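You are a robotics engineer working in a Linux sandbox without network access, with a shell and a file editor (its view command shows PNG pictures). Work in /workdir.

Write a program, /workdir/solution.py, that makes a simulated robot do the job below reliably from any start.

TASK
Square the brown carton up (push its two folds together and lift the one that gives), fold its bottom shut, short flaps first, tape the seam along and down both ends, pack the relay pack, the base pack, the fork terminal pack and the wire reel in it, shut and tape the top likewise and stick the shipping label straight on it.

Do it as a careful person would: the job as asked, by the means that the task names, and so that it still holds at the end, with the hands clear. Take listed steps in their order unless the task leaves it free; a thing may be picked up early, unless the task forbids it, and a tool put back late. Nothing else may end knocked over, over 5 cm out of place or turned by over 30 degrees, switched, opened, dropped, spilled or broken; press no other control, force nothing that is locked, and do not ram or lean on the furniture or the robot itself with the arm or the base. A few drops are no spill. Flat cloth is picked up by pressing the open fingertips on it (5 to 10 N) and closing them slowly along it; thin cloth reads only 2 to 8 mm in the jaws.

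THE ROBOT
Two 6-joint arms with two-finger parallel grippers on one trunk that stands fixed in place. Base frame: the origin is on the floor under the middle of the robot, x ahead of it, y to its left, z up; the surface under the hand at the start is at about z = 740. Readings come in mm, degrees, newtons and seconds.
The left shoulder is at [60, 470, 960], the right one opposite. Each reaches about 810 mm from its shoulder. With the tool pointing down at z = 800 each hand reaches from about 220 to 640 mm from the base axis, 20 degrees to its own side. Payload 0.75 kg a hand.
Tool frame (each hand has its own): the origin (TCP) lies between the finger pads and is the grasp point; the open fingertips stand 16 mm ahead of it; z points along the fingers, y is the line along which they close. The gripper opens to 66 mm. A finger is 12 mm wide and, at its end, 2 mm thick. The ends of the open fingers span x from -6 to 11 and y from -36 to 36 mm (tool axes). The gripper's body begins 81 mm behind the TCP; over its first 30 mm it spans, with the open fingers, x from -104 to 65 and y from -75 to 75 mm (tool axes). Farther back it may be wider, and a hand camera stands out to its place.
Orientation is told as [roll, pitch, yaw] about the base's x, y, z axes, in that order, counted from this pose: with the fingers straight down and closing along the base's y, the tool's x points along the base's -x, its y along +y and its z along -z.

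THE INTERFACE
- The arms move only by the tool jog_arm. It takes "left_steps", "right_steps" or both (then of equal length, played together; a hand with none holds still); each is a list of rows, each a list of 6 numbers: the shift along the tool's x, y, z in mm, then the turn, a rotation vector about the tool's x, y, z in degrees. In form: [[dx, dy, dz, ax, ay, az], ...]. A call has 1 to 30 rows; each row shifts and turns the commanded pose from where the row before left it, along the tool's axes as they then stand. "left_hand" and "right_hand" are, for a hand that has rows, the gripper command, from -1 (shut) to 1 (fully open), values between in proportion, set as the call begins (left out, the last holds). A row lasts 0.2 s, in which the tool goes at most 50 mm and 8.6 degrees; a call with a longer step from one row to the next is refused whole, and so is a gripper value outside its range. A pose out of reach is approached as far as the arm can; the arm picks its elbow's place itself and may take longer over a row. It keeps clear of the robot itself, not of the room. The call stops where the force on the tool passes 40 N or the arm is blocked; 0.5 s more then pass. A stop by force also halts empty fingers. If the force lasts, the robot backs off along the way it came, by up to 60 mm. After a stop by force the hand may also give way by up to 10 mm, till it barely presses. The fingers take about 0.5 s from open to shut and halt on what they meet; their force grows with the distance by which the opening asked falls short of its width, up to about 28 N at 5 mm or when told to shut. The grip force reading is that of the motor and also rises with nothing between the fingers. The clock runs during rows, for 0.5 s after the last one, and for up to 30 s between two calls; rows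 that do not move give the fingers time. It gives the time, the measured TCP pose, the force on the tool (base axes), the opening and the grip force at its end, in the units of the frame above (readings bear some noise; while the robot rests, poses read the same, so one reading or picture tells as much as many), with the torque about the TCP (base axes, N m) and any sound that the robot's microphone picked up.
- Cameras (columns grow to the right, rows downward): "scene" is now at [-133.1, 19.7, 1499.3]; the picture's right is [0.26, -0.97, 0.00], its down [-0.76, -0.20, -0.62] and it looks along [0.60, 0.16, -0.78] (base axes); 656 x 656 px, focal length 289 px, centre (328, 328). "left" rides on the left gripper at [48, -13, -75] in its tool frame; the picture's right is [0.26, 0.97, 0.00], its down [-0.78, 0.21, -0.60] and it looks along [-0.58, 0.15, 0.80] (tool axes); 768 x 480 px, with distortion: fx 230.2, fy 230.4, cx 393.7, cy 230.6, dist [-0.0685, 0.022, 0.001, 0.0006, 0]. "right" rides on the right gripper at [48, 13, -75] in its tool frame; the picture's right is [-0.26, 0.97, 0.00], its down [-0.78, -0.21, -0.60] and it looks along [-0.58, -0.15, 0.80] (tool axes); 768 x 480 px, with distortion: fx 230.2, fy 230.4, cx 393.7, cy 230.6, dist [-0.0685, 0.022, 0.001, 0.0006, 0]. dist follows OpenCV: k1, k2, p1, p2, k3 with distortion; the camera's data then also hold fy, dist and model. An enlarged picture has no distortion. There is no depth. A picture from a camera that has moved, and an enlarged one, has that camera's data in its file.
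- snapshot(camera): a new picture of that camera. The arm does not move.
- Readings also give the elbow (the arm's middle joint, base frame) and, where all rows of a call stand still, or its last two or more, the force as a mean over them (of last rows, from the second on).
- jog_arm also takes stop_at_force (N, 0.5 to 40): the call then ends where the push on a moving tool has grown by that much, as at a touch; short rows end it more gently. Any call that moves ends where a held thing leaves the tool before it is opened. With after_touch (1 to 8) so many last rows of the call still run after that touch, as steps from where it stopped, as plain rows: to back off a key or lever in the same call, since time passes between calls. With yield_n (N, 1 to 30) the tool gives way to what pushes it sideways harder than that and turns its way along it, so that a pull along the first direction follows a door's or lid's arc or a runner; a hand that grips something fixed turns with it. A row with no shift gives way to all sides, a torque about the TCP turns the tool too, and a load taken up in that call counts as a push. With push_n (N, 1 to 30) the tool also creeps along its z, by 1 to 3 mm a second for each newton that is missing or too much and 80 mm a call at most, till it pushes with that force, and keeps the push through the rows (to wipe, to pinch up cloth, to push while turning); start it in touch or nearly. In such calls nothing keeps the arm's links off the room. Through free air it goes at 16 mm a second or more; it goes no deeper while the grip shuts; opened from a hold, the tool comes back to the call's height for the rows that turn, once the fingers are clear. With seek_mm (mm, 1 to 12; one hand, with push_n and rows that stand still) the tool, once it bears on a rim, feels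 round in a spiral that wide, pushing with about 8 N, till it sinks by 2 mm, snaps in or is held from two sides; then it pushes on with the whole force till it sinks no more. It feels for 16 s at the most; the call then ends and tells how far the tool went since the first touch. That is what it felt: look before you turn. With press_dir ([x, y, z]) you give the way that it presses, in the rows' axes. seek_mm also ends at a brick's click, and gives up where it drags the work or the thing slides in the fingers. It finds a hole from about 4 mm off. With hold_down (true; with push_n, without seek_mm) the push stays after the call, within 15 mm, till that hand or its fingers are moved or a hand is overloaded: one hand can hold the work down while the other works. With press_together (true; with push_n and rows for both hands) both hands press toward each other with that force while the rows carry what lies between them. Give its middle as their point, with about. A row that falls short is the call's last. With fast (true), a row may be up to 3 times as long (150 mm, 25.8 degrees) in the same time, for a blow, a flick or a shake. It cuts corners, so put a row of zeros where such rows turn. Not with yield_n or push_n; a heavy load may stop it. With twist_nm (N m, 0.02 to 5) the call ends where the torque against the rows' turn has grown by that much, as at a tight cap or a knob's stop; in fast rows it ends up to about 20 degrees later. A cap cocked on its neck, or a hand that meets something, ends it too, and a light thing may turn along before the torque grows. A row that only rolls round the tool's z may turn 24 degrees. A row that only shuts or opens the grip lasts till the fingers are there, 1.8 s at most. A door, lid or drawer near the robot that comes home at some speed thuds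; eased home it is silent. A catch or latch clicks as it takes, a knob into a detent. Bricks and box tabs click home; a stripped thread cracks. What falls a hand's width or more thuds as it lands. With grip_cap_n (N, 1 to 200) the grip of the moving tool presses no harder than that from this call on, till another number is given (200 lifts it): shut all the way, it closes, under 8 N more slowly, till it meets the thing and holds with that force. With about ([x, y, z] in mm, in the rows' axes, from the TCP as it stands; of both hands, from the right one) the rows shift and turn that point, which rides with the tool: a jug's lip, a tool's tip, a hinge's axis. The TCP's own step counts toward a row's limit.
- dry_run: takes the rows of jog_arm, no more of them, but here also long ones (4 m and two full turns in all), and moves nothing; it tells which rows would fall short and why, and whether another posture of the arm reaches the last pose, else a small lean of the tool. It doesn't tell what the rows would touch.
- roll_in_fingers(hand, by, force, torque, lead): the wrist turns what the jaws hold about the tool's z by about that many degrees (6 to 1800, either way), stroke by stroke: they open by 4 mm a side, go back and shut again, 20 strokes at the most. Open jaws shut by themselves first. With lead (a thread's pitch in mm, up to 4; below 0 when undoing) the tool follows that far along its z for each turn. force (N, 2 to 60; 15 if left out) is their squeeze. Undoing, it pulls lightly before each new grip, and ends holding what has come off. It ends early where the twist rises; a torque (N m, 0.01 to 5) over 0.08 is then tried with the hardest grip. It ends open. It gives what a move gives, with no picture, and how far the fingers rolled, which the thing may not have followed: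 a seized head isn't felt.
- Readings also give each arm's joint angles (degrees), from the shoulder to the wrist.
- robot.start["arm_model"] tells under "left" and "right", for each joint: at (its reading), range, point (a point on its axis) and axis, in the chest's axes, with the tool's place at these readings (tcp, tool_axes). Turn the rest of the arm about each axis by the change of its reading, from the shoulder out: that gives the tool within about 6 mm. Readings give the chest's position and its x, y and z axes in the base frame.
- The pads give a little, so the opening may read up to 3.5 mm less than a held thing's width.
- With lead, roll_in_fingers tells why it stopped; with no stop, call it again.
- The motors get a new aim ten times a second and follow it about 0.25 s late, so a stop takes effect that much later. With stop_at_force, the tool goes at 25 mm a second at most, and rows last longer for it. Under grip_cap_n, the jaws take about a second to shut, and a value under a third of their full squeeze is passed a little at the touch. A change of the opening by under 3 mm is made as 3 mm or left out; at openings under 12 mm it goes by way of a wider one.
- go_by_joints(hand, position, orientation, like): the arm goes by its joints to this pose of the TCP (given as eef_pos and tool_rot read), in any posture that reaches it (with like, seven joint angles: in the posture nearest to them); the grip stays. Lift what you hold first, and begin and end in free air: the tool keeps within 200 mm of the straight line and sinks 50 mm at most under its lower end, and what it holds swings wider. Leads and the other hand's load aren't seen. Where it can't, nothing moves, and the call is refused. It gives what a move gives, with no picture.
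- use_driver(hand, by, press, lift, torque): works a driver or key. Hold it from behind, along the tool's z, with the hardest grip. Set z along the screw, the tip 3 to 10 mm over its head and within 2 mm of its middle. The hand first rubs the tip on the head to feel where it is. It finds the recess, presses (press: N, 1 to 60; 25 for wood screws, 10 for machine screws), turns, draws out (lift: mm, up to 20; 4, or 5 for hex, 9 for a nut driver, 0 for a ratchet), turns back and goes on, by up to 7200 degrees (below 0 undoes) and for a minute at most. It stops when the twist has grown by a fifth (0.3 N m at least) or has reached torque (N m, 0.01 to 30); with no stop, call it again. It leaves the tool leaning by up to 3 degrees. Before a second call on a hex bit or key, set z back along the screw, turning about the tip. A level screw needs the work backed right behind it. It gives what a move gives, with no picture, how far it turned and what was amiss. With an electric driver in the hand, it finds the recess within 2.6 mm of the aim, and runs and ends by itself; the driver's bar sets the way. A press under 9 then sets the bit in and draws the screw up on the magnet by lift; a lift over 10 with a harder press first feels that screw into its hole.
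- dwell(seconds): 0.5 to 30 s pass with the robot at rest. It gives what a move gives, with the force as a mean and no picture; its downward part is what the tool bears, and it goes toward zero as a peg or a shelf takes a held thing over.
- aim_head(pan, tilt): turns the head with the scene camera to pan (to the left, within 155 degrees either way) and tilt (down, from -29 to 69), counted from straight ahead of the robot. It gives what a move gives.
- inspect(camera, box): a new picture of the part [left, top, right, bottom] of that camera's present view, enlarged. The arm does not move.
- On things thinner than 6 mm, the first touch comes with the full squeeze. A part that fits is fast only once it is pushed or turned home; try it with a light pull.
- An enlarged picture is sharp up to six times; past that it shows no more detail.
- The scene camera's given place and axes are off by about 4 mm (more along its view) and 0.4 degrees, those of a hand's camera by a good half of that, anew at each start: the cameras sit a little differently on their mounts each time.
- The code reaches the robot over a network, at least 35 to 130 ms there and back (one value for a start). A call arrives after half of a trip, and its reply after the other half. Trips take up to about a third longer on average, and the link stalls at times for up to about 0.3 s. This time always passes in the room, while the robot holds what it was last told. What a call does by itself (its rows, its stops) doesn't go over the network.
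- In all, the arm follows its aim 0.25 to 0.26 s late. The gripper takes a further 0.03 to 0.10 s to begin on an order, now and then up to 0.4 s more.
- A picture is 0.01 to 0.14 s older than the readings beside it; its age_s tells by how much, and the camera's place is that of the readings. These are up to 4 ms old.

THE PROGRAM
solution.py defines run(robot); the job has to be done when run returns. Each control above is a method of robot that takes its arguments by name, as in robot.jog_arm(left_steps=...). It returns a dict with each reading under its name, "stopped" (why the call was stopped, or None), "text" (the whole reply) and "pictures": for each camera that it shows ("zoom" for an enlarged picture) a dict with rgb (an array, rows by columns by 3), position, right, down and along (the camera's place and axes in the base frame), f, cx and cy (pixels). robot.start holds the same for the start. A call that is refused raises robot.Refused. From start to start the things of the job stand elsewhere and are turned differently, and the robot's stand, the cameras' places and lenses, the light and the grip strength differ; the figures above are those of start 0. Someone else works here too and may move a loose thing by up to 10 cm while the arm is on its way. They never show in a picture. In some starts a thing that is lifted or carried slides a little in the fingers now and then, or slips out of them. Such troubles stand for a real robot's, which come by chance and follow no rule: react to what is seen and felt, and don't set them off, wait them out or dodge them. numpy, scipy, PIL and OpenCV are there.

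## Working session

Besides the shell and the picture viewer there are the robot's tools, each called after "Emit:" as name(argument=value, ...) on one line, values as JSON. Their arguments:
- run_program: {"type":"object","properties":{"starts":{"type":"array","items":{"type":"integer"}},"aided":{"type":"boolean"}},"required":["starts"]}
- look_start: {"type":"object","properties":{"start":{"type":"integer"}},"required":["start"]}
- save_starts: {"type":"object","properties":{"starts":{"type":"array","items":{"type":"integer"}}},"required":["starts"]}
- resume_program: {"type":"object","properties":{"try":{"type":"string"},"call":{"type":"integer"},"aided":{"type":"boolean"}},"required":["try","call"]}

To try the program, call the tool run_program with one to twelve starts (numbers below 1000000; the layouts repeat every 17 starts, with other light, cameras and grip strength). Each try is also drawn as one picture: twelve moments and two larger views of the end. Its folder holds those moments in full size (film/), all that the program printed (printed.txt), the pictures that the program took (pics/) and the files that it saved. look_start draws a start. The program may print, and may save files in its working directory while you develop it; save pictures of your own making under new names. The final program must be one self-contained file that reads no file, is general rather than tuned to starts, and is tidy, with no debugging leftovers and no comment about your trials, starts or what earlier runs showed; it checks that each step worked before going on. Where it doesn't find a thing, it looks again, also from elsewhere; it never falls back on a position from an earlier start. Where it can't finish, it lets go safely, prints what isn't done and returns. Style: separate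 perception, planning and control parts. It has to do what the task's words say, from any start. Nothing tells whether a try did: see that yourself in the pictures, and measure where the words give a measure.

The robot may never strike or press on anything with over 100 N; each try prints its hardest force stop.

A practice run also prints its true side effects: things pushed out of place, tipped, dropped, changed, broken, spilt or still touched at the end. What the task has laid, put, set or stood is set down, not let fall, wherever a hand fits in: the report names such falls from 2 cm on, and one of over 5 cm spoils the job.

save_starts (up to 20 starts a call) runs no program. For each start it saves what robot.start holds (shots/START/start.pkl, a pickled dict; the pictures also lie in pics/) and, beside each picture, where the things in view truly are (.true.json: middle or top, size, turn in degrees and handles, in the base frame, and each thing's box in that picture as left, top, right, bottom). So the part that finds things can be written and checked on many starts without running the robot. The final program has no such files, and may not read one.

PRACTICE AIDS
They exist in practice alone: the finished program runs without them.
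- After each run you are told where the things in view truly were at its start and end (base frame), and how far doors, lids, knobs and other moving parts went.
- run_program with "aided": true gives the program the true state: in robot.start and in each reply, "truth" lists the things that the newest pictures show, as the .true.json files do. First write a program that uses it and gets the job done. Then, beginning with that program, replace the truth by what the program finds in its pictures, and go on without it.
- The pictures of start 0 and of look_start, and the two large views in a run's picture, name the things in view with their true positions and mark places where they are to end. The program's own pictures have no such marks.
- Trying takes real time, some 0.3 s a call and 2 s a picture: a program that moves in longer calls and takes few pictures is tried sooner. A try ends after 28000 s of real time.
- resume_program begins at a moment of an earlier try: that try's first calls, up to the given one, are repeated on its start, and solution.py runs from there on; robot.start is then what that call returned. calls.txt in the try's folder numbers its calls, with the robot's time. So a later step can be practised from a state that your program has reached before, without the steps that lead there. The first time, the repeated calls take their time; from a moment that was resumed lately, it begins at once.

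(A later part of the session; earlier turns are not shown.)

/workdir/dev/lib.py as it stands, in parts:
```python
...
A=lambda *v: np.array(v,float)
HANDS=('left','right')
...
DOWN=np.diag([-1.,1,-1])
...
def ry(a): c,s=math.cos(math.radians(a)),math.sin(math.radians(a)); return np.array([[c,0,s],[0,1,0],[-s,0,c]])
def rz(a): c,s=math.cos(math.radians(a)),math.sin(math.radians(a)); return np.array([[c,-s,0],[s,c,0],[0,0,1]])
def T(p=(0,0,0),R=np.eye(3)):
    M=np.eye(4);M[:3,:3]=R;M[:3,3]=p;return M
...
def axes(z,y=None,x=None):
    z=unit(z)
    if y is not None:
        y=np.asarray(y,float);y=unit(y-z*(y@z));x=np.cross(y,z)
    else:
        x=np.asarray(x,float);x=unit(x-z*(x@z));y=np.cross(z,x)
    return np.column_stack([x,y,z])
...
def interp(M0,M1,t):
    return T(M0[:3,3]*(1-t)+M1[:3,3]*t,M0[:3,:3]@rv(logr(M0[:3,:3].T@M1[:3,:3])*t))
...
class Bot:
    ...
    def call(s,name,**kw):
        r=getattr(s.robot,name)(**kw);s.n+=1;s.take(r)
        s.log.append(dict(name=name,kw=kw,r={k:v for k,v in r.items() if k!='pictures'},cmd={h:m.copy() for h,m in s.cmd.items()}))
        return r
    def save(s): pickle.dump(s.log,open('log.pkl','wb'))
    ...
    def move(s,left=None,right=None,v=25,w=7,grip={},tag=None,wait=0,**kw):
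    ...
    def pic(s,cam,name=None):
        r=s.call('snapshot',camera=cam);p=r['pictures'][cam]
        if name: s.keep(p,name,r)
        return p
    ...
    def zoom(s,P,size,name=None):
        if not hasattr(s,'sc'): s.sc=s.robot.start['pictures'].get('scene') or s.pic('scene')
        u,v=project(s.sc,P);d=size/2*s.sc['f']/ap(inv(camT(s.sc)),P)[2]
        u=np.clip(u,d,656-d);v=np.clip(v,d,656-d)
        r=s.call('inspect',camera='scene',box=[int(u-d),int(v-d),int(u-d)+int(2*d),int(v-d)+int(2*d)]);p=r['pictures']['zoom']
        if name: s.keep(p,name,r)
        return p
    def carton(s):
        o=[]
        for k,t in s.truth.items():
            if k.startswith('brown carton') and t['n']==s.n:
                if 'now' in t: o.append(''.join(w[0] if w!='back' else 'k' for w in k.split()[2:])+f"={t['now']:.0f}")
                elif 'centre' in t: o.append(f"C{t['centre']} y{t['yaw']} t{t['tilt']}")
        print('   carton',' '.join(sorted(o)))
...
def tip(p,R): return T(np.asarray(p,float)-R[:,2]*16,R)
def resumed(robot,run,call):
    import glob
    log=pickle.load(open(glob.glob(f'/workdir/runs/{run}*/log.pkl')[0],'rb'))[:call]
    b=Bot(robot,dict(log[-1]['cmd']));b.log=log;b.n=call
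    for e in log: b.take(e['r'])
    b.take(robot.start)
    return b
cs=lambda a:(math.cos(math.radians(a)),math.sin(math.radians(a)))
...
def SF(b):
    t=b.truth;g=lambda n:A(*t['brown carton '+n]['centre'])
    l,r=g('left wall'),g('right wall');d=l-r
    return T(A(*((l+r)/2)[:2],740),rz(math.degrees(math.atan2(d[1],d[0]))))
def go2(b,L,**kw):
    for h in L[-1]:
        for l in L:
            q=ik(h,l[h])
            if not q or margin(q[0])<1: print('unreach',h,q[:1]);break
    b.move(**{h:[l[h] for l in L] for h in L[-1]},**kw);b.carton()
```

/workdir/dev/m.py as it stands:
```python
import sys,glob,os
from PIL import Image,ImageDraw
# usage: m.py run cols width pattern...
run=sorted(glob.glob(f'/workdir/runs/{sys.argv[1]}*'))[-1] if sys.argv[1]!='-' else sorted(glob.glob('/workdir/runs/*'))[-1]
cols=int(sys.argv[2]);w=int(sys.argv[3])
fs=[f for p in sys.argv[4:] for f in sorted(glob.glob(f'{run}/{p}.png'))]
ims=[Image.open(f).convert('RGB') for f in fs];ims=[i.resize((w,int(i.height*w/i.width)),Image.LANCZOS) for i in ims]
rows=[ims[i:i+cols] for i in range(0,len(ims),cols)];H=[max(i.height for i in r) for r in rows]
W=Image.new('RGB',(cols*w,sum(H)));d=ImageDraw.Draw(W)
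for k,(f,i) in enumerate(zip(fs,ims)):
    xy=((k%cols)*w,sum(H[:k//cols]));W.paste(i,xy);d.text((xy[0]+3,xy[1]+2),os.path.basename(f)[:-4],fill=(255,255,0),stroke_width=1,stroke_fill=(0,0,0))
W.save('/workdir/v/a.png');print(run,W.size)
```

View /workdir/v/a.png

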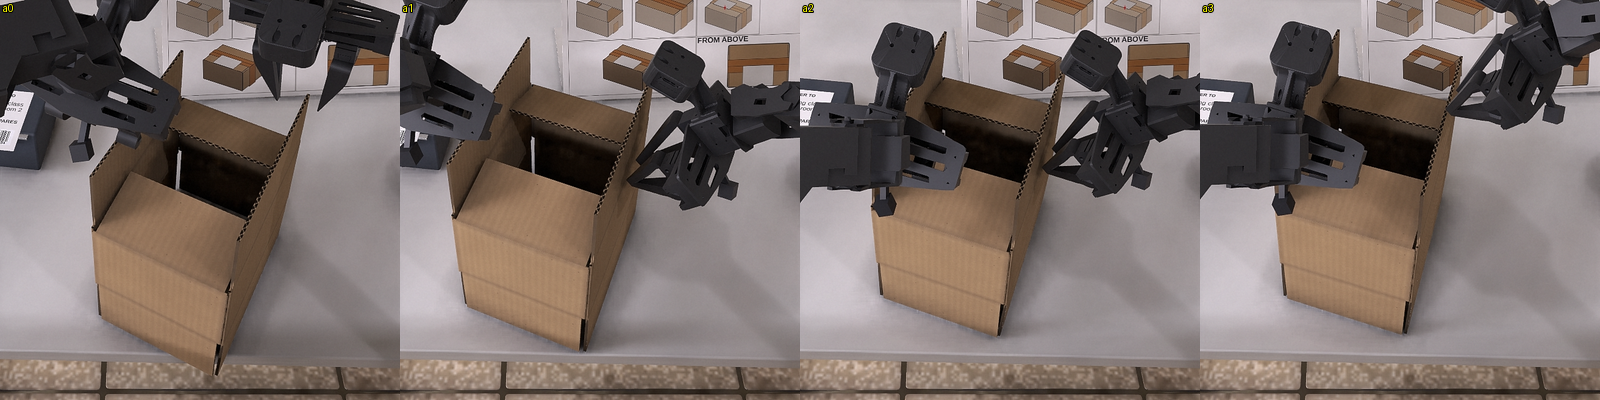

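```bash
cd /workdir && sed -i 's/for h in paths: s.cmd\[h\]=s.at(h)/for h in HANDS: s.cmd[h]=s.at(h)/' dev/lib.py && cat > solution.py <<'EOF'
import sys; sys.path.insert(0,'/workdir/dev')
from lib import *
def run(robot):
    b=resumed(robot,'024',63)
    try:
        go=lambda L,**kw:go2(b,L,**kw)
        S=SF(b)
        def R(s,t): return axes((0,-s*cs(t)[0],-cs(t)[1]),x=(0,0,-1))
        def lg(a,r,t): return {h:S@tip((15,s*(79-r*cs(a)[1]),184+r*cs(a)[0]),R(s,t)) for h,s in (('left',-1),('right',1))}
        go([lg(-25,150,45),lg(-30,65,30)],grip={'right':30,'left':55},tag='pre')
        go([lg(a,50,30+a*.1) for a in (0,20,40,60)],v=8,tag='60')
        go([lg(a,45,30+a*.1) for a in (75,90)],v=8,tag='90');b.zoom(A(385,-50,880),450,'a1')
        go([{'right':S@tip((15,45,172),R(1,40)),'left':S@tip((15,-25,196),R(-1,30))},{'right':S@tip((15,45,172),R(1,40)),'left':S@tip((15,14,196),R(-1,22))}],v=6,tag='over');b.zoom(A(385,-50,880),450,'a2')
        go([{'left':S@tip((15,14,168),R(-1,22))}],v=6,tag='press')
        go([{'right':S@tip((15,80,260),R(1,40))}]);b.zoom(A(385,-50,880),450,'a3');b.carton()
        b.move(right=T((350,-420,1050),DOWN));b.pic('right')
        t=b.truth['red tape gun'];G=T(t['centre'],rz(t['yaw']))
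        H0=T((-46,-17,-8),DOWN);H=T((-46,-17,-8),ry(-39)@DOWN)
        b.move(right=[G@T((0,0,90))@H0,G@H0],grip={'right':55},v=15,tag='at')
        b.move(grip={'right':0},wait=6,tag='shut',grip_cap_n=14)
        b.move(right=G@T((0,0,220))@H0,v=10,tag='lift')
        b.move(grip={'right':0},wait=3,tag='shut',grip_cap_n=200);print(b.n)
    finally: b.save()
EOF
```

```text
(no output)
```

Emit:
resume_program(try="024_start10", call=63, aided=true)

```text
start 10: the program ran to its end; ended at 189 s after 15 calls; force stops 0; side effects: spares carton back bottom is still touched; spares gun is still touched; picture: runs/025_start10/film.png
truly, at the start (base frame, mm): brown carton middle [475.0, -16.0, 742.0], turned -96.0 degrees; relay pack middle [403.0, 147.0, 759.0], turned -83.0 degrees; brown carton inside top [430.0, -11.0, 818.0], turned -96.0 degrees; base pack middle [348.0, 294.0, 757.0], turned -166.0 degrees; fork terminal pack middle [436.0, 254.0, 755.0], turned -13.0 degrees; wire reel middle [490.0, 353.0, 758.0], turned 61.0 degrees; shipping label middle [575.0, 216.0, 815.0], turned -96.0 degrees; brown carton front bottom flap middle [386.0, -6.0, 742.0], turned to 0.0 degrees (shut 90.0, open 0.0); brown carton left bottom flap middle [394.0, 28.0, 748.0], turned to 0.0 degrees (shut 90.0, open 0.0); brown carton back bottom flap middle [371.0, -156.0, 751.0], turned to 0.0 degrees (shut 90.0, open 0.0); brown carton left wall middle [479.0, 19.0, 748.0], turned to 2.0 degrees (shut 90.0, open 0.0); brown carton back wall middle [459.0, -165.0, 751.0], turned to 178.0 degrees (shut 90.0, open 0.0); label feeder middle [601.0, 214.0, 777.0], turned -96.0 degrees; brown carton left top flap middle [563.0, 10.0, 748.0],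 turned to 0.0 degrees (shut 90.0, open 0.0); brown carton front top flap middle [563.0, -25.0, 742.0], turned to 0.0 degrees (shut 90.0, open 0.0); brown carton back top flap middle [547.0, -174.0, 751.0], turned to 0.0 degrees (shut 90.0, open 0.0)
truly, at the end (base frame, mm): brown carton middle [366.0, -108.0, 866.0], turned -24.0 degrees; relay pack middle [410.0, 329.0, 759.0], turned -91.0 degrees; brown carton inside top [397.0, -38.0, 911.0], turned -24.0 degrees; base pack middle [322.0, 367.0, 757.0], turned -130.0 degrees; fork terminal pack middle [440.0, 387.0, 755.0], turned -1.0 degrees; wire reel middle [490.0, 353.0, 758.0], turned 61.0 degrees; shipping label middle [576.0, 217.0, 815.0], turned -96.0 degrees; brown carton back bottom flap middle [434.0, 29.0, 955.0], turned to 1.4 degrees (shut 90.0, open 0.0); brown carton back wall middle [435.0, 30.0, 866.0], turned to 92.3 degrees (shut 90.0, open 0.0); red tape gun middle [463.0, -413.0, 941.0], turned 6.0 degrees; brown carton right bottom flap middle [469.0, -69.0, 924.0], turned to 73.1 degrees (shut 90.0, open 0.0); brown carton left bottom flap middle [331.0, -9.0, 924.0], turned to 74.0 degrees (shut 90.0, open 0.0); brown carton right wall middle [502.0, -85.0, 866.0], turned to 87.7 degrees (shut 90.0, open 0.0); brown carton back top flap middle [434.0, 29.0, 778.0], turned to 0.6 degrees (shut 90.0, open 0.0); brown carton left wall middle [298.0, 7.0, 866.0], turned to 87.7 degrees (shut 90.0, open 0.0); brown carton front bottom flap middle [366.0, -107.0, 955.0], turned to 1.5 degrees (shut 90.0, open 0.0)
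truly, parts that move: brown carton front bottom flap turns from 90 (shut) to 0 (open) degrees: 0 at the start, 0 to 9.5 on the way, 1.5 at the end; brown carton left bottom flap turns from 90 (shut) to 0 (open) degrees: 0 at the start, 0 to 74.2 on the way, 74 at the end; brown carton back bottom flap turns from 90 (shut) to 0 (open) degrees: 0 at the start, 0 to 9.2 on the way, 1.4 at the end; brown carton left wall turns from 90 (shut) to 0 (open) degrees: 2 at the start, 2 to 89.9 on the way, 87.7 at the end; brown carton back wall turns from 90 (shut) to 0 (open) degrees: 178 at the start, 90.1 to 178 on the way, 92.3 at the end; brown carton left top flap turns from 90 (shut) to 0 (open) degrees: 0 at the start, 0 to 1.3 on the way, 1.3 at the end; brown carton front top flap turns from 90 (shut) to 0 (open) degrees: 0 at the start, -0.5 to 1.4 on the way, 1.2 at the end; brown carton back top flap turns from 90 (shut) to 0 (open) degrees: 0 at the start, -0.6 to 12.6 on the way, 0.6 at the end
#64 pre t157 l p[420.7  64.6 982.6] e[-2.3 -0.8 -5.7] re[ 1.2  0.2 -0.1] F[ 1.3 -1.8  3.8] o55.4
#64 pre t157 r p[ 314.6 -161.1  986.2] e[-2.2  0.6 -2.1] re[-0.5  0.1  0.6] F[0.  1.3 3.9] o30.6
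   carton C[348.0, -122.0, 866.0] y-25.0 t90 fbf=0 ftf=1 kbf=0 ktf=-0 kw=93 lbf=74 lw=87 rbf=73 rw=87
#65 60 t161 l p[446.5  49.  945.7] e[ 56.   53.1 -12.7] re[ 2.2 -1.   6. ] F[-2.2 25.5  3.9] o55.2
#65 60 t161 r p[ 356.2 -114.4  940.2] e[  6.9 -22.2 -18.2] re[-2.3  1.  -1.9] F[-16.5 -30.5   5.1] o30.4
   carton C[368.0, -103.0, 866.0] y-23.0 t91 fbf=10 ftf=0 kbf=9 ktf=13 kw=90 lbf=74 lw=90 rbf=73 rw=90
  ! 66 ['stopped in row 3 (left hand): the arm was blocked (hand on something outside); the commanded pose is now the measured one']
#66 90 t162 l p[452.3  53.3 936.9] e[0. 0. 0.] re[0. 0. 0.] F[ 5.9 -1.5 -0.8] o55.4
#66 90 t162 r p[ 356.8 -114.5  930.3] e[0. 0. 0.] re[0. 0. 0.] F[ 5.2  3.  -1.7] o30.6
   carton C[366.0, -98.0, 866.0] y-24.0 t90 fbf=2 ftf=-0 kbf=2 ktf=1 kw=92 lbf=74 lw=88 rbf=73 rw=88
  ! 68 ['stopped in row 16 (left hand): the arm was blocked (hand on something outside); the commanded pose is now the measured one']
#68 over t166 l p[458.3  48.  948.6] e[0. 0. 0.] re[0. 0. 0.] F[ 5.1 -1.  -0.2] o55.4
#68 over t166 r p[ 354.9 -117.5  926.6] e[0. 0. 0.] re[0. 0. 0.] F[ 0.5  0.2 -0.6] o30.4
   carton C[368.0, -103.0, 866.0] y-23.0 t90 fbf=2 ftf=0 kbf=3 ktf=1 kw=92 lbf=74 lw=88 rbf=73 rw=88
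  ! 70 ['stopped in row 16 (left hand): the arm was blocked (hand on something outside); the commanded pose is now the measured one']
#70 press t170 l p[464.9  42.5 928.5] e[0. 0. 0.] re[0. 0. 0.] F[ 0.3 -1.3 -3. ] o55.4
   carton C[366.0, -108.0, 867.0] y-24.0 t90 fbf=2 ftf=1 kbf=1 ktf=1 kw=92 lbf=74 lw=88 rbf=73 rw=88
   carton C[366.0, -108.0, 866.0] y-24.0 t90 fbf=2 kbf=1 ktf=1 kw=92 lbf=74 lw=88 rbf=73 rtf=-0 rw=88
   carton C[366.0, -108.0, 866.0] y-24.0 t90 fbf=2 kbf=1 ktf=1 kw=92 lbf=74 lw=88 rbf=73 rtf=-0 rw=88
#75 at t179 r p[ 426.6 -431.1  761.8] e[-0.4  8.3  0.8] re[ 0.9 -0.2  0.3] F[1.7 1.5 3.1] o55.4
#76 shut t183 r p[ 426.2 -432.2  760.6] e[-0.8  7.2 -0.4] re[ 0.8 -0.2  0.4] F[2.4 0.4 3.9] o22.8
#77 lift t188 r p[ 420.3 -435.5  964.7] e[ -6.7   3.9 -16.3] re[0.5 2.7 0.6] F[  0.8   0.8 -10.1] o22.1
#78 shut t189 r p[ 421.5 -435.7  967. ] e[ -5.5   3.7 -14. ] re[0.5 2.5 0.3] F[ 5.4  0.9 -7. ] o21.6
78
```

```bash
cd /workdir && python dev/m.py - 4 400 'a?'
```

```text
/workdir/runs/025_start10 (1600, 400)
```

View /workdir/v/a.png

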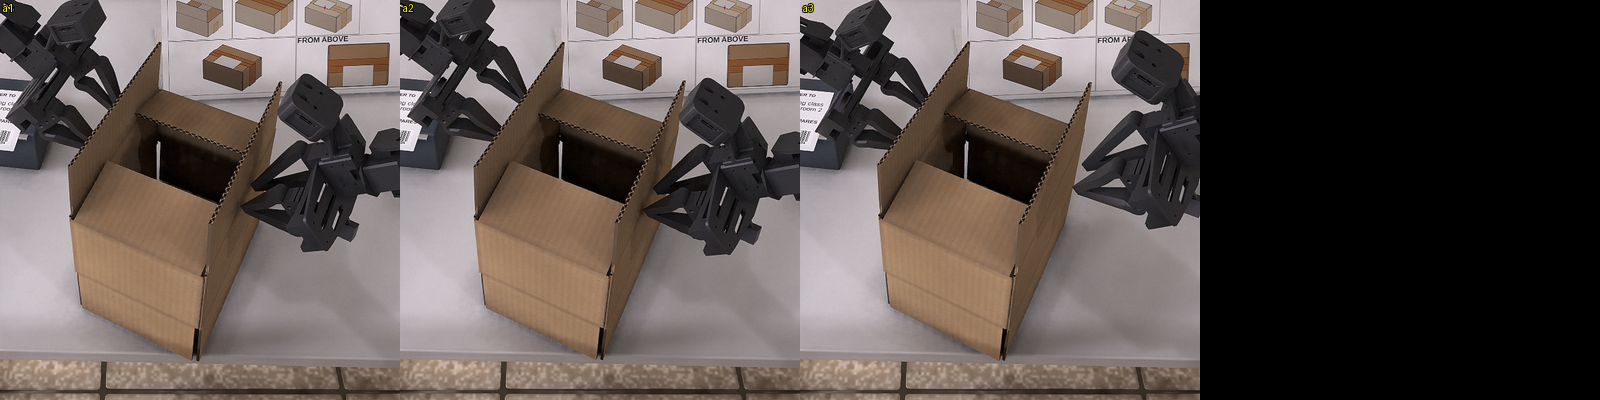

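```bash
cd /workdir && cat > solution.py <<'EOF'
import sys; sys.path.insert(0,'/workdir/dev')
from lib import *
def run(robot):
    b=resumed(robot,'023',57)
    try:
        def go(L,**kw):
            b.move(**{h:[l[h] for l in L] for h in L[-1]},**kw);print([b.truth[f'brown carton {h} bottom flap']['now'] for h in HANDS])
        S=SF(b)
        def sh(x,z,tilt):
            return {h:S@tip((s*(111-x),0,172+z),axes((-s*cs(tilt)[0],0,-cs(tilt)[1]),x=(s,0,0))) for h,s in (('right',-1),)}
        go([sh(30,100,80),sh(30,10,85)]);
        for x,z in ((28,-10),(24,-18),(17,-18),(10,-18)):
            go([sh(x,z,85)],v=4,tag=f'{x} {z}')
        b.zoom(A(370,-30,880),450,'a0')
        go([sh(30,50,85)]);go([sh(24,-18,85),sh(14,-18,85)],v=8)
        b.call('dwell',seconds=30);go([sh(30,50,85)])
        for i in range(4): go([sh(24,-18,85),sh(14,-18,85),sh(30,50,85)],v=8)
    finally: b.save()
EOF
```

```text
(no output)
```

Emit:
resume_program(try="023_start10", call=57, aided=true)

```text
start 10: the program ran to its end; ended at 200 s after 15 calls; force stops 0; side effects: none; picture: runs/026_start10/film.png
truly, at the start (base frame, mm): brown carton middle [475.0, -16.0, 742.0], turned -96.0 degrees; relay pack middle [403.0, 147.0, 759.0], turned -83.0 degrees; brown carton inside top [430.0, -11.0, 818.0], turned -96.0 degrees; base pack middle [348.0, 294.0, 757.0], turned -166.0 degrees; fork terminal pack middle [436.0, 254.0, 755.0], turned -13.0 degrees; wire reel middle [490.0, 353.0, 758.0], turned 61.0 degrees; shipping label middle [575.0, 216.0, 815.0], turned -96.0 degrees; brown carton front bottom flap middle [386.0, -6.0, 742.0], turned to 0.0 degrees (shut 90.0, open 0.0); brown carton left bottom flap middle [394.0, 28.0, 748.0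], turned to 0.0 degrees (shut 90.0, open 0.0); brown carton back bottom flap middle [371.0, -156.0, 751.0], turned to 0.0 degrees (shut 90.0, open 0.0); brown carton left wall middle [479.0, 19.0, 748.0], turned to 2.0 degrees (shut 90.0, open 0.0); brown carton back wall middle [459.0, -165.0, 751.0], turned to 178.0 degrees (shut 90.0, open 0.0); label feeder middle [601.0, 214.0, 777.0], turned -96.0 degrees; brown carton left top flap middle [563.0, 10.0, 748.0], turned to 0.0 degrees (shut 90.0, open 0.0); brown carton front top flap middle [563.0, -25.0, 742.0], turned to 0.0 degrees (shut 90.0, open 0.0); brown carton back top flap middle [547.0, -174.0, 751.0], turned to 0.0 degrees (shut 90.0, open 0.0)
truly, at the end (base frame, mm): brown carton middle [248.0, -96.0, 862.0], turned -82.0 degrees; relay pack middle [410.0, 329.0, 759.0], turned -91.0 degrees; brown carton inside top [322.0, -85.0, 909.0], turned -82.0 degrees; base pack middle [322.0, 367.0, 757.0], turned -130.0 degrees; fork terminal pack middle [440.0, 387.0, 755.0], turned -1.0 degrees; wire reel middle [490.0, 353.0, 758.0], turned 61.0 degrees; shipping label middle [576.0, 217.0, 815.0], turned -96.0 degrees; brown carton back bottom flap middle [397.0, -81.0, 956.0], turned to 1.4 degrees (shut 90.0, open 0.0); brown carton right bottom flap middle [335.0, -161.0, 913.0], turned to 87.1 degrees (shut 90.0, open 0.0); brown carton back wall middle [401.0, -80.0, 867.0], turned to 92.6 degrees (shut 90.0, open 0.0); brown carton front bottom flap middle [245.0, -96.0, 951.0], turned to 0.2 degrees (shut 90.0, open 0.0); brown carton right wall middle [340.0, -199.0, 865.0], turned to 87.4 degrees (shut 90.0, open 0.0); brown carton left bottom flap middle [310.0, -14.0, 921.0], turned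 to 73.7 degrees (shut 90.0, open 0.0); brown carton left wall middle [308.0, 23.0, 864.0], turned to 87.4 degrees (shut 90.0, open 0.0); brown carton back top flap middle [404.0, -80.0, 778.0], turned to 0.3 degrees (shut 90.0, open 0.0); brown carton right top flap middle [343.0, -198.0, 780.0], turned to 1.3 degrees (shut 90.0, open 0.0)
truly, parts that move: brown carton front bottom flap turns from 90 (shut) to 0 (open) degrees: 0 at the start, 0 to 1 on the way, 0.2 at the end; brown carton left bottom flap turns from 90 (shut) to 0 (open) degrees: 0 at the start, 0 to 74.1 on the way, 73.7 at the end; brown carton back bottom flap turns from 90 (shut) to 0 (open) degrees: 0 at the start, 0 to 2 on the way, 1.4 at the end; brown carton left wall turns from 90 (shut) to 0 (open) degrees: 2 at the start, 2 to 88.1 on the way, 87.4 at the end; brown carton back wall turns from 90 (shut) to 0 (open) degrees: 178 at the start, 91.9 to 178 on the way, 92.6 at the end; brown carton left top flap turns from 90 (shut) to 0 (open) degrees: 0 at the start, 0 to 1.3 on the way, 1.3 at the end; brown carton front top flap turns from 90 (shut) to 0 (open) degrees: 0 at the start, 0 to 0 on the way, 0 at the end; brown carton back top flap turns from 90 (shut) to 0 (open) degrees: 0 at the start, -0.8 to 1.3 on the way, 0.3 at the end
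[74.1, 81.1]
#59 28 -10 t143 r p[ 356.7 -118.9  923.1] e[1.7 1.9 5.2] re[ 0.6 -0.6 -0.1] F[-0.2  1.6 12.1] o0.0
[74.1, 122.9]
#60 24 -18 t144 r p[ 358.4 -118.2  922.1] e[ 3.2  6.6 12.2] re[ 1.5 -1.4 -0.1] F[ 2.2  4.8 17.6] o0.0
[74.1, 123.3]
#61 17 -18 t145 r p[ 357.4 -121.5  921.7] e[ 2.  10.3 11.8] re[ 1.7 -1.7  0.4] F[ 3.4  6.5 15.7] o0.0
[74.1, 124.6]
#62 10 -18 t146 r p[ 357.9 -128.5  921.8] e[ 2.2 10.3 11.9] re[ 1.7 -1.7  0.4] F[ 2.8  7.3 17.1] o0.0
[74.1, 125.4]
[74.1, 75.5]
[74.0, 111.6]
[73.9, 86.0]
[73.8, 87.0]
[73.8, 86.4]
[73.7, 87.1]
[73.7, 87.1]
```

```bash
cd /workdir && cat > solution.py <<'EOF'
import sys; sys.path.insert(0,'/workdir/dev')
from lib import *
def run(robot):
    b=resumed(robot,'023',57)
    try:
        def go(L,**kw):
            b.move(**{h:[l[h] for l in L] for h in L[-1]},**kw);print([b.truth[f'brown carton {h} bottom flap']['now'] for h in HANDS],b.truth['brown carton']['centre'])
        S=SF(b)
        def sh(x,z):
            return {h:S@tip((s*(111-x),-18,172+z),axes((-s*.14,-.26,-.96),x=(0,1,0))) for h,s in (('left',1),('right',-1))}
        go([{h:T((0,0,60))@b.cmd[h] for h in HANDS},sh(30,130),sh(30,15)]);
        for x,z in ((28,-10),(26,-25),(18,-28),(10,-28)):
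            go([sh(x,z)],v=4,tag=f'{x} {z}')
        b.zoom(A(370,-30,880),450,'a0')
        go([sh(25,-20),sh(30,110)],v=10);b.zoom(A(370,-30,880),450,'a1');b.carton();print(b.n)
    finally: b.save()
EOF
```

```text
(no output)
```

Emit:
resume_program(try="023_start10", call=57, aided=true)

```text
start 10: the program ran to its end; ended at 153 s after 9 calls; force stops 0; side effects: none; picture: runs/027_start10/film.png
truly, at the start (base frame, mm): brown carton middle [475.0, -16.0, 742.0], turned -96.0 degrees; relay pack middle [403.0, 147.0, 759.0], turned -83.0 degrees; brown carton inside top [430.0, -11.0, 818.0], turned -96.0 degrees; base pack middle [348.0, 294.0, 757.0], turned -166.0 degrees; fork terminal pack middle [436.0, 254.0, 755.0], turned -13.0 degrees; wire reel middle [490.0, 353.0, 758.0], turned 61.0 degrees; shipping label middle [575.0, 216.0, 815.0], turned -96.0 degrees; brown carton front bottom flap middle [386.0, -6.0, 742.0], turned to 0.0 degrees (shut 90.0, open 0.0); brown carton left bottom flap middle [394.0, 28.0, 748.0], turned to 0.0 degrees (shut 90.0, open 0.0); brown carton back bottom flap middle [371.0, -156.0, 751.0], turned to 0.0 degrees (shut 90.0, open 0.0); brown carton left wall middle [479.0, 19.0, 748.0], turned to 2.0 degrees (shut 90.0, open 0.0); brown carton back wall middle [459.0, -165.0, 751.0], turned to 178.0 degrees (shut 90.0, open 0.0); label feeder middle [601.0, 214.0, 777.0], turned -96.0 degrees; brown carton left top flap middle [563.0, 10.0, 748.0], turned to 0.0 degrees (shut 90.0, open 0.0); brown carton front top flap middle [563.0, -25.0, 742.0], turned to 0.0 degrees (shut 90.0, open 0.0); brown carton back top flap middle [547.0, -174.0, 751.0], turned to 0.0 degrees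 (shut 90.0, open 0.0)
truly, at the end (base frame, mm): brown carton middle [271.0, -36.0, 866.0], turned -88.0 degrees; relay pack middle [410.0, 329.0, 759.0], turned -91.0 degrees; brown carton inside top [348.0, -34.0, 911.0], turned -88.0 degrees; base pack middle [322.0, 367.0, 757.0], turned -130.0 degrees; fork terminal pack middle [440.0, 387.0, 755.0], turned -1.0 degrees; wire reel middle [490.0, 353.0, 758.0], turned 61.0 degrees; shipping label middle [576.0, 217.0, 815.0], turned -96.0 degrees; brown carton right bottom flap middle [352.0, -111.0, 909.0], turned to 95.8 degrees (shut 90.0, open 0.0); brown carton left bottom flap middle [344.0, 37.0, 910.0], turned to 94.6 degrees (shut 90.0, open 0.0); brown carton back bottom flap middle [424.0, -38.0, 955.0], turned to 0.5 degrees (shut 90.0, open 0.0); brown carton front bottom flap middle [272.0, -36.0, 955.0], turned to 1.0 degrees (shut 90.0, open 0.0); brown carton right wall middle [351.0, -149.0, 866.0], turned to 87.4 degrees (shut 90.0, open 0.0); brown carton left wall middle [345.0, 75.0, 866.0], turned to 87.4 degrees (shut 90.0, open 0.0); brown carton back wall middle [425.0, -38.0, 866.0], turned to 92.6 degrees (shut 90.0, open 0.0); brown carton right top flap middle [351.0, -149.0, 782.0], turned to -0.1 degrees (shut 90.0, open 0.0); brown carton left top flap middle [345.0, 74.0, 782.0], turned to 1.3 degrees (shut 90.0, open 0.0)
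truly, parts that move: brown carton front bottom flap turns from 90 (shut) to 0 (open) degrees: 0 at the start, 0 to 1 on the way, 1 at the end; brown carton left bottom flap turns from 90 (shut) to 0 (open) degrees: 0 at the start, 0 to 148.2 on the way, 94.6 at the end; brown carton back bottom flap turns from 90 (shut) to 0 (open) degrees: 0 at the start, 0 to 0.5 on the way, 0.5 at the end; brown carton left wall turns from 90 (shut) to 0 (open) degrees: 2 at the start, 2 to 88 on the way, 87.4 at the end; brown carton back wall turns from 90 (shut) to 0 (open) degrees: 178 at the start, 92 to 178 on the way, 92.6 at the end; brown carton left top flap turns from 90 (shut) to 0 (open) degrees: 0 at the start, 0 to 1.3 on the way, 1.3 at the end; brown carton front top flap turns from 90 (shut) to 0 (open) degrees: 0 at the start, 0 to 0 on the way, 0 at the end; brown carton back top flap turns from 90 (shut) to 0 (open) degrees: 0 at the start, 0 to 0 on the way, 0 at the end
[78.2, 78.7] [275.0, -36.0, 866.0]
#59 28 -10 t146 l p[364.3  49.3 918.8] e[1.5 0.1 1.5] re[ 0.1 -0.4 -0.1] F[ 0.5 -2.5  8.4] o0.0
#59 28 -10 t146 r p[ 369.1 -117.6  918.7] e[0.2 3.6 1.4] re[ 0.2 -0.5  0.2] F[0.6 1.6 8.7] o0.0
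[118.3, 124.3] [276.0, -36.0, 866.0]
#60 26 -25 t147 l p[362.9  49.4 903.2] e[ 0.2 -1.8  0.9] re[-0.3 -0.3 -0.4] F[ 1.7 -2.3  6.7] o0.0
#60 26 -25 t147 r p[ 367.5 -118.4  903.3] e[-1.5  4.8  1. ] re[ 0.5 -0.5  0.4] F[2.  1.3 6.4] o0.0
[138.1, 143.7] [276.0, -36.0, 866.0]
#61 18 -28 t148 l p[360.2  52.7 895.7] e[-2.2 -6.5 -3.6] re[-0.1 -0.1 -0.6] F[  5.2 -11.6   5.3] o0.0
#61 18 -28 t148 r p[ 366.1 -119.5  900.1] e[-3.2 11.7  0.8] re[ 0.8 -0.4  0.7] F[4.3 9.5 6.3] o0.0
[148.2, 147.1] [275.0, -36.0, 866.0]
#62 10 -28 t149 l p[355.4  52.1 896.3] e[ -6.7 -15.1  -3. ] re[-1.2 -0.3 -1.1] F[  9.2 -22.3   2.9] o0.0
#62 10 -28 t149 r p[ 361.4 -119.2  900.3] e[-8.2 20.   1. ] re[ 1.6 -0.2  1.1] F[ 6.1 17.9  4.9] o0.0
[146.9, 146.3] [270.0, -36.0, 866.0]
[94.6, 95.8] [271.0, -36.0, 866.0]
   carton C[271.0, -36.0, 866.0] y-88.0 t90 fbf=1 kbf=0 kw=93 lbf=95 ltf=1 lw=87 rbf=96 rtf=-0 rw=87
66
```

```bash
cd /workdir && cat > solution.py <<'EOF'
import sys; sys.path.insert(0,'/workdir/dev')
from lib import *
def run(robot):
    b=resumed(robot,'027',66)
    try:
        go=lambda L,**kw:go2(b,L,**kw)
        S=SF(b)
        def pin(S,up):
            return {'left':S@T((50,-76,236+up),axes((-.5,0,-.86),x=(1,0,0))),'right':S@T((-50,76,236+up),axes((.1,0,-1),x=(-1,0,0)))}
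        go([pin(S,60),pin(S,0)],grip={'left':45,'right':45},v=15)
        b.move(grip={'left':0,'right':0},wait=3)
        S1=T((385,-50,740),rz(155))
        go([pin(S,35)]+[pin(interp(S,S1,t),35) for t in np.linspace(0,1,8)[1:]]+[pin(S1,3)],v=10,w=5)
        b.move(grip={'left':40,'right':40},wait=3);go([pin(S1,70)]);b.zoom(A(385,-50,880),450,'a0');S=SF(b);print(b.n)
        def R(s,t): return axes((0,-s*cs(t)[0],-cs(t)[1]),x=(0,0,-1))
        def lg(a,r,t): return {h:S@tip((15,s*(79-r*cs(a)[1]),184+r*cs(a)[0]),R(s,t)) for h,s in (('left',-1),('right',1))}
        go([lg(-25,150,45),lg(-30,65,30)],grip={'right':30,'left':55})
        go([lg(a,50,30+a*.1) for a in (0,20,40,60)],v=8,tag='60')
        go([lg(a,45,30+a*.1) for a in (75,90)],v=8,tag='90');b.zoom(A(385,-50,880),450,'a1')
        go([{'right':S@tip((15,45,172),R(1,40)),'left':S@tip((15,-25,196),R(-1,30))},{'right':S@tip((15,45,172),R(1,40)),'left':S@tip((15,14,196),R(-1,22))}],v=6,tag='over');b.zoom(A(385,-50,880),450,'a2')
        go([{'left':S@tip((15,14,168),R(-1,22))}],v=6,tag='press')
        go([{'right':S@tip((15,80,260),R(1,40))}]);b.zoom(A(385,-50,880),450,'a3');b.carton()
        b.move(right=T((350,-420,1050),DOWN));b.pic('right')
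        t=b.truth['red tape gun'];G=T(t['centre'],rz(t['yaw']))
        H0=T((-46,-17,-8),DOWN);H=T((-46,-17,-8),ry(-39)@DOWN)
        b.move(right=[G@T((0,0,90))@H0,G@H0],grip={'right':55},v=15)
        b.move(grip={'right':0},wait=6,grip_cap_n=14)
        b.move(right=G@T((0,0,220))@H0,v=10)
        b.move(grip={'right':0},wait=3,grip_cap_n=200);print(b.n)
    finally: b.save()
EOF
```

```text
(no output)
```

Emit:
resume_program(try="027_start10", call=66, aided=true)

```text
start 10: the program ran to its end; ended at 201 s after 22 calls; force stops 0; side effects: spares carton back is still touched; spares gun is still touched; picture: runs/028_start10/film.png
truly, at the start (base frame, mm): brown carton middle [475.0, -16.0, 742.0], turned -96.0 degrees; relay pack middle [403.0, 147.0, 759.0], turned -83.0 degrees; brown carton inside top [430.0, -11.0, 818.0], turned -96.0 degrees; base pack middle [348.0, 294.0, 757.0], turned -166.0 degrees; fork terminal pack middle [436.0, 254.0, 755.0], turned -13.0 degrees; wire reel middle [490.0, 353.0, 758.0], turned 61.0 degrees; shipping label middle [575.0, 216.0, 815.0], turned -96.0 degrees; brown carton front bottom flap middle [386.0, -6.0, 742.0], turned to 0.0 degrees (shut 90.0, open 0.0); brown carton left bottom flap middle [394.0, 28.0, 748.0], turned to 0.0 degrees (shut 90.0, open 0.0); brown carton back bottom flap middle [371.0, -156.0, 751.0], turned to 0.0 degrees (shut 90.0, open 0.0); brown carton left wall middle [479.0, 19.0, 748.0], turned to 2.0 degrees (shut 90.0, open 0.0); brown carton back wall middle [459.0, -165.0, 751.0], turned to 178.0 degrees (shut 90.0, open 0.0); label feeder middle [601.0, 214.0, 777.0], turned -96.0 degrees; brown carton left top flap middle [563.0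, 10.0, 748.0], turned to 0.0 degrees (shut 90.0, open 0.0); brown carton front top flap middle [563.0, -25.0, 742.0], turned to 0.0 degrees (shut 90.0, open 0.0); brown carton back top flap middle [547.0, -174.0, 751.0], turned to 0.0 degrees (shut 90.0, open 0.0)
truly, at the end (base frame, mm): brown carton middle [298.0, -205.0, 866.0], turned -26.0 degrees; relay pack middle [410.0, 329.0, 759.0], turned -91.0 degrees; brown carton inside top [331.0, -136.0, 911.0], turned -26.0 degrees; base pack middle [322.0, 367.0, 757.0], turned -130.0 degrees; fork terminal pack middle [440.0, 387.0, 755.0], turned -1.0 degrees; wire reel middle [490.0, 353.0, 758.0], turned 61.0 degrees; shipping label middle [576.0, 217.0, 815.0], turned -96.0 degrees; brown carton back wall middle [369.0, -69.0, 866.0], turned to 91.9 degrees (shut 90.0, open 0.0); brown carton back bottom flap middle [368.0, -70.0, 955.0], turned to 1.4 degrees (shut 90.0, open 0.0); red tape gun middle [471.0, -416.0, 945.0], turned 4.0 degrees; brown carton left bottom flap middle [266.0, -106.0, 914.0], turned to 88.3 degrees (shut 90.0, open 0.0); brown carton back top flap middle [369.0, -68.0, 778.0], turned to -1.0 degrees (shut 90.0, open 0.0); brown carton right bottom flap middle [400.0, -168.0, 916.0], turned to 85.3 degrees (shut 90.0, open 0.0); brown carton left wall middle [233.0, -88.0, 866.0], turned to 88.1 degrees (shut 90.0, open 0.0); brown carton front bottom flap middle [310.0, -179.0, 942.0], turned to 48.7 degrees (shut 90.0, open 0.0); brown carton right wall middle [434.0, -186.0, 866.0], turned to 88.1 degrees (shut 90.0, open 0.0)
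truly, parts that move: brown carton front bottom flap turns from 90 (shut) to 0 (open) degrees: 0 at the start, 0 to 90.3 on the way, 48.7 at the end; brown carton left bottom flap turns from 90 (shut) to 0 (open) degrees: 0 at the start, 0 to 148.2 on the way, 88.3 at the end; brown carton back bottom flap turns from 90 (shut) to 0 (open) degrees: 0 at the start, 0 to 12.4 on the way, 1.4 at the end; brown carton left wall turns from 90 (shut) to 0 (open) degrees: 2 at the start, 2 to 89.5 on the way, 88.1 at the end; brown carton back wall turns from 90 (shut) to 0 (open) degrees: 178 at the start, 90.5 to 178 on the way, 91.9 at the end; brown carton left top flap turns from 90 (shut) to 0 (open) degrees: 0 at the start, 0 to 1.3 on the way, 1.3 at the end; brown carton front top flap turns from 90 (shut) to 0 (open) degrees: 0 at the start, 0 to 3.9 on the way, 2 at the end; brown carton back top flap turns from 90 (shut) to 0 (open) degrees: 0 at the start, -1.7 to 0.1 on the way, -1 at the end
   carton C[271.0, -36.0, 866.0] y-88.0 t90 fbf=1 ftf=1 kbf=0 ktf=-0 kw=93 lbf=95 lw=87 rbf=96 rw=87
   carton C[347.0, -117.0, 870.0] y-25.0 t89 fbf=2 ftf=1 kbf=1 ktf=-0 kw=92 lbf=84 lw=88 rbf=85 rw=88
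   carton C[346.0, -121.0, 866.0] y-24.0 t90 fbf=0 kbf=1 ktf=0 kw=93 lbf=84 ltf=1 lw=87 rbf=85 rw=87
73
   carton C[346.0, -121.0, 866.0] y-24.0 t90 fbf=0 ftf=1 kbf=1 ktf=0 kw=93 lbf=84 lw=87 rbf=85 rw=87
#75 60 t176 l p[425.6  34.1 947.4] e[ 39.5  36.1 -11. ] re[ 1.7 -0.1  4.2] F[-4.6 19.5  2.7] o55.4
#75 60 t176 r p[ 350.4 -100.2  950.3] e[ 3.9 -9.4 -8.1] re[-0.8  0.4 -1.1] F[ -8.8 -15.9   4.8] o30.6
   carton C[354.0, -118.0, 866.0] y-23.0 t90 fbf=61 ftf=4 kbf=12 ktf=-0 kw=90 lbf=88 lw=90 rbf=88 rw=90
#76 90 t177 l p[386.1  -1.1 929.8] e[ 0.9  2.9 -4.3] re[ 0.3  0.5 -0.1] F[-4.6  5.9  4.7] o55.2
#76 90 t177 r p[347.4 -89.9 932.3] e[ 0.  -1.1 -1.8] re[ 0.2  0.3 -0.2] F[-4.8 -6.7  7.4] o30.6
   carton C[326.0, -162.0, 866.0] y-25.0 t90 fbf=90 ftf=2 kbf=1 ktf=-0 kw=91 lbf=90 lw=89 rbf=90 rw=89
#78 over t180 l p[368.6 -39.2 929.2] e[  2.    6.4 -12.8] re[1.8 0.7 0.2] F[-8.2 10.4  2.3] o55.4
#78 over t180 r p[345.2 -96.7 920.9] e[ 2.2  2.  -1.4] re[ 0.2  0.2 -0.5] F[ 0.4 -0.2  4.7] o30.4
   carton C[304.0, -201.0, 866.0] y-25.0 t90 fbf=83 kbf=1 ktf=-2 kw=91 lbf=89 ltf=1 lw=89 rbf=89 rw=89
#80 press t182 l p[370.7 -41.8 906.7] e[ 4.1  3.8 -7.3] re[1.1 0.1 0.3] F[0.2 2.  2.9] o55.4
   carton C[303.0, -203.0, 866.0] y-26.0 t90 fbf=83 kbf=1 ktf=-2 kw=91 lbf=90 ltf=1 lw=89 rbf=89 rw=89
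   carton C[298.0, -205.0, 866.0] y-26.0 t90 fbf=49 kbf=1 ktf=-1 kw=92 lbf=88 ltf=1 lw=88 rbf=85 rw=88
   carton C[298.0, -205.0, 866.0] y-26.0 t90 fbf=49 kbf=1 ktf=-1 kw=92 lbf=88 ltf=1 lw=88 rbf=85 rw=88
88
```

```bash
cd /workdir && python dev/m.py - 4 400 'a?'
```

```text
/workdir/runs/028_start10 (1600, 400)
```

View /workdir/v/a.png

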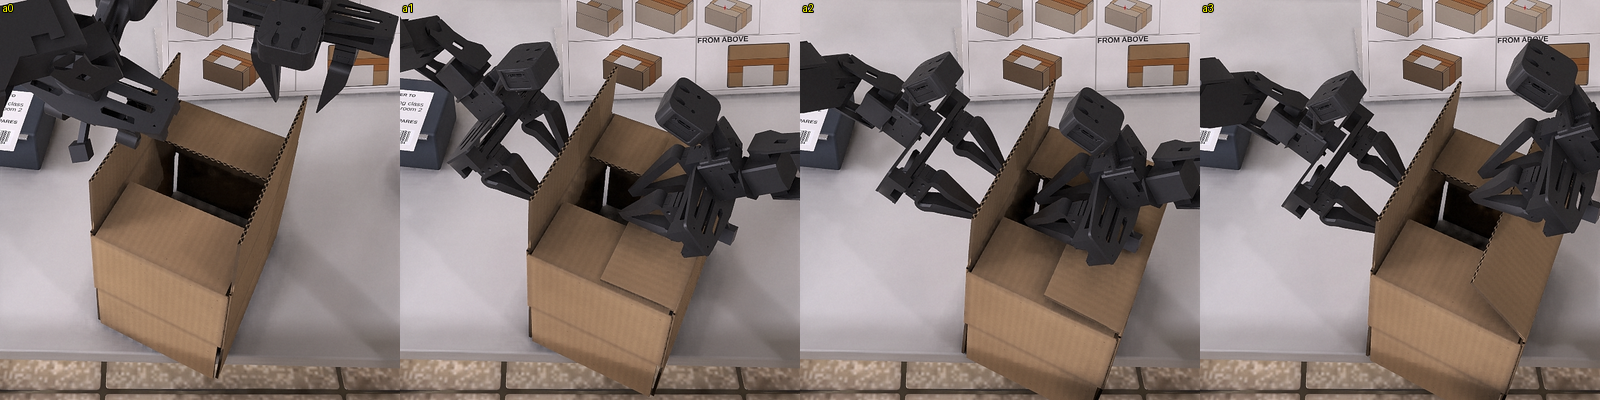

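```bash
cd /workdir && python - <<'EOF'
s=open('solution.py').read()
s=s.replace("resumed(robot,'027',66)","resumed(robot,'027',60)")
s=s.replace("        def pin(","""        b.call('dwell',seconds=12);b.carton()
        go([{h:T((0,0,135))@b.cmd[h] for h in HANDS}])
        for i in range(2): b.call('dwell',seconds=15);b.carton()
        def pin(""")
open('solution.py','w').write(s)
EOF
```

```text
(no output)
```

Emit:
resume_program(try="027_start10", call=60, aided=true)

```text
start 10: the program ran to its end; ended at 240 s after 26 calls; force stops 0; side effects: spares gun is still touched; picture: runs/029_start10/film.png
truly, at the start (base frame, mm): brown carton middle [475.0, -16.0, 742.0], turned -96.0 degrees; relay pack middle [403.0, 147.0, 759.0], turned -83.0 degrees; brown carton inside top [430.0, -11.0, 818.0], turned -96.0 degrees; base pack middle [348.0, 294.0, 757.0], turned -166.0 degrees; fork terminal pack middle [436.0, 254.0, 755.0], turned -13.0 degrees; wire reel middle [490.0, 353.0, 758.0], turned 61.0 degrees; shipping label middle [575.0, 216.0, 815.0], turned -96.0 degrees; brown carton front bottom flap middle [386.0, -6.0, 742.0], turned to 0.0 degrees (shut 90.0, open 0.0); brown carton left bottom flap middle [394.0, 28.0, 748.0], turned to 0.0 degrees (shut 90.0, open 0.0); brown carton back bottom flap middle [371.0, -156.0, 751.0], turned to 0.0 degrees (shut 90.0, open 0.0); brown carton left wall middle [479.0, 19.0, 748.0], turned to 2.0 degrees (shut 90.0, open 0.0); brown carton back wall middle [459.0, -165.0, 751.0], turned to 178.0 degrees (shut 90.0, open 0.0); label feeder middle [601.0, 214.0, 777.0], turned -96.0 degrees; brown carton left top flap middle [563.0, 10.0, 748.0], turned to 0.0 degrees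 (shut 90.0, open 0.0); brown carton front top flap middle [563.0, -25.0, 742.0], turned to 0.0 degrees (shut 90.0, open 0.0); brown carton back top flap middle [547.0, -174.0, 751.0], turned to 0.0 degrees (shut 90.0, open 0.0)
truly, at the end (base frame, mm): brown carton middle [297.0, -207.0, 866.0], turned -26.0 degrees; relay pack middle [410.0, 329.0, 759.0], turned -91.0 degrees; brown carton inside top [330.0, -138.0, 911.0], turned -26.0 degrees; base pack middle [322.0, 367.0, 757.0], turned -130.0 degrees; fork terminal pack middle [440.0, 387.0, 755.0], turned -1.0 degrees; wire reel middle [490.0, 353.0, 758.0], turned 61.0 degrees; shipping label middle [576.0, 217.0, 815.0], turned -96.0 degrees; brown carton back wall middle [367.0, -70.0, 866.0], turned to 91.3 degrees (shut 90.0, open 0.0); brown carton back bottom flap middle [366.0, -71.0, 955.0], turned to 1.4 degrees (shut 90.0, open 0.0); red tape gun middle [469.0, -417.0, 945.0], turned 4.0 degrees; brown carton left bottom flap middle [265.0, -107.0, 915.0], turned to 87.9 degrees (shut 90.0, open 0.0); brown carton back top flap middle [367.0, -70.0, 778.0], turned to -1.0 degrees (shut 90.0, open 0.0); brown carton right bottom flap middle [398.0, -170.0, 914.0], turned to 89.0 degrees (shut 90.0, open 0.0); brown carton left wall middle [231.0, -90.0, 866.0], turned to 88.7 degrees (shut 90.0, open 0.0); brown carton front bottom flap middle [309.0, -181.0, 942.0], turned to 49.0 degrees (shut 90.0, open 0.0); brown carton right wall middle [432.0, -188.0, 866.0], turned to 88.7 degrees (shut 90.0, open 0.0)
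truly, parts that move: brown carton front bottom flap turns from 90 (shut) to 0 (open) degrees: 0 at the start, 0 to 90.3 on the way, 49 at the end; brown carton left bottom flap turns from 90 (shut) to 0 (open) degrees: 0 at the start, 0 to 141.7 on the way, 87.9 at the end; brown carton back bottom flap turns from 90 (shut) to 0 (open) degrees: 0 at the start, 0 to 12.8 on the way, 1.4 at the end; brown carton left wall turns from 90 (shut) to 0 (open) degrees: 2 at the start, 2 to 89.5 on the way, 88.7 at the end; brown carton back wall turns from 90 (shut) to 0 (open) degrees: 178 at the start, 90.5 to 178 on the way, 91.3 at the end; brown carton left top flap turns from 90 (shut) to 0 (open) degrees: 0 at the start, 0 to 1.3 on the way, 1.3 at the end; brown carton front top flap turns from 90 (shut) to 0 (open) degrees: 0 at the start, 0 to 3.9 on the way, 2.5 at the end; brown carton back top flap turns from 90 (shut) to 0 (open) degrees: 0 at the start, -1.7 to 0.3 on the way, -1 at the end
   carton C[276.0, -36.0, 866.0] y-88.0 t90 fbf=1 kbf=0 kw=92 lbf=142 ltf=1 lw=88 rbf=147 rtf=-0 rw=88
   carton C[273.0, -35.0, 866.0] y-88.0 t90 fbf=1 kbf=0 kw=93 lbf=97 ltf=1 lw=87 rbf=98 rtf=-0 rw=87
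   carton C[273.0, -35.0, 866.0] y-88.0 t90 fbf=1 kbf=0 kw=93 lbf=97 ltf=1 lw=87 rbf=98 rtf=-0 rw=87
   carton C[273.0, -35.0, 866.0] y-88.0 t90 fbf=1 kbf=0 kw=93 lbf=97 ltf=1 lw=87 rbf=98 rtf=-0 rw=87
   carton C[273.0, -35.0, 866.0] y-88.0 t90 fbf=1 ftf=1 kbf=0 ktf=-0 kw=93 lbf=97 lw=87 rbf=98 rw=87
   carton C[346.0, -118.0, 871.0] y-25.0 t89 fbf=2 ftf=1 kbf=0 ktf=0 kw=92 lbf=86 lw=88 rbf=89 rw=88
   carton C[343.0, -122.0, 866.0] y-24.0 t90 fbf=0 ftf=1 kbf=0 ktf=0 kw=93 lbf=86 lw=87 rbf=89 rw=87
71
   carton C[343.0, -122.0, 866.0] y-24.0 t90 fbf=0 ftf=1 kbf=0 ktf=0 kw=93 lbf=86 lw=87 rbf=89 rw=87
#73 60 t214 l p[423.3  32.  949.3] e[38.8 35.  -9.1] re[ 1.3 -0.2  4.4] F[-1.2 18.9  2.5] o55.2
#73 60 t214 r p[ 346.8 -100.4  950.7] e[ 2.6 -8.9 -7.7] re[-0.8  0.7 -1. ] F[ -9.7 -15.4   4.3] o30.4
   carton C[350.0, -119.0, 866.0] y-23.0 t90 fbf=62 ftf=4 kbf=13 ktf=0 kw=91 lbf=88 lw=89 rbf=89 rw=89
#74 90 t216 l p[388.9   1.3 926. ] e[ 5.3  6.3 -8.1] re[0.8 0.2 0.5] F[-1.9  4.6  3.1] o55.4
#74 90 t216 r p[346.  -90.4 933.7] e[ 0.9 -0.9 -0.4] re[ 0.2  0.2 -0.4] F[-4.  -7.1  7.6] o30.6
   carton C[329.0, -160.0, 866.0] y-24.0 t90 fbf=90 ftf=2 kbf=1 ktf=-1 kw=93 lbf=90 lw=87 rbf=90 rw=87
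#76 over t219 l p[366.8 -40.6 928.7] e[  2.1   5.9 -13.3] re[2.  0.9 0.3] F[-9.5 10.   1.9] o55.4
#76 over t219 r p[342.5 -97.9 920.9] e[ 1.9  1.5 -1.4] re[ 0.1  0.3 -0.1] F[-0.1  0.   3. ] o30.4
   carton C[302.0, -203.0, 866.0] y-26.0 t90 fbf=83 kbf=1 ktf=-2 kw=90 lbf=90 ltf=1 lw=90 rbf=89 rw=90
#78 press t220 l p[368.4 -42.9 907.3] e[ 3.7  3.6 -6.7] re[1.2 0.2 0.3] F[ 2.3 -1.1  3.8] o55.4
   carton C[301.0, -205.0, 866.0] y-26.0 t90 fbf=83 kbf=1 ktf=-2 kw=91 lbf=91 ltf=1 lw=89 rbf=89 rw=89
   carton C[297.0, -207.0, 866.0] y-26.0 t90 fbf=49 kbf=1 ktf=-1 kw=91 lbf=88 ltf=1 lw=89 rbf=89 rw=89
   carton C[297.0, -207.0, 866.0] y-26.0 t90 fbf=49 kbf=1 ktf=-1 kw=91 lbf=88 ltf=1 lw=89 rbf=89 rw=89
86
```

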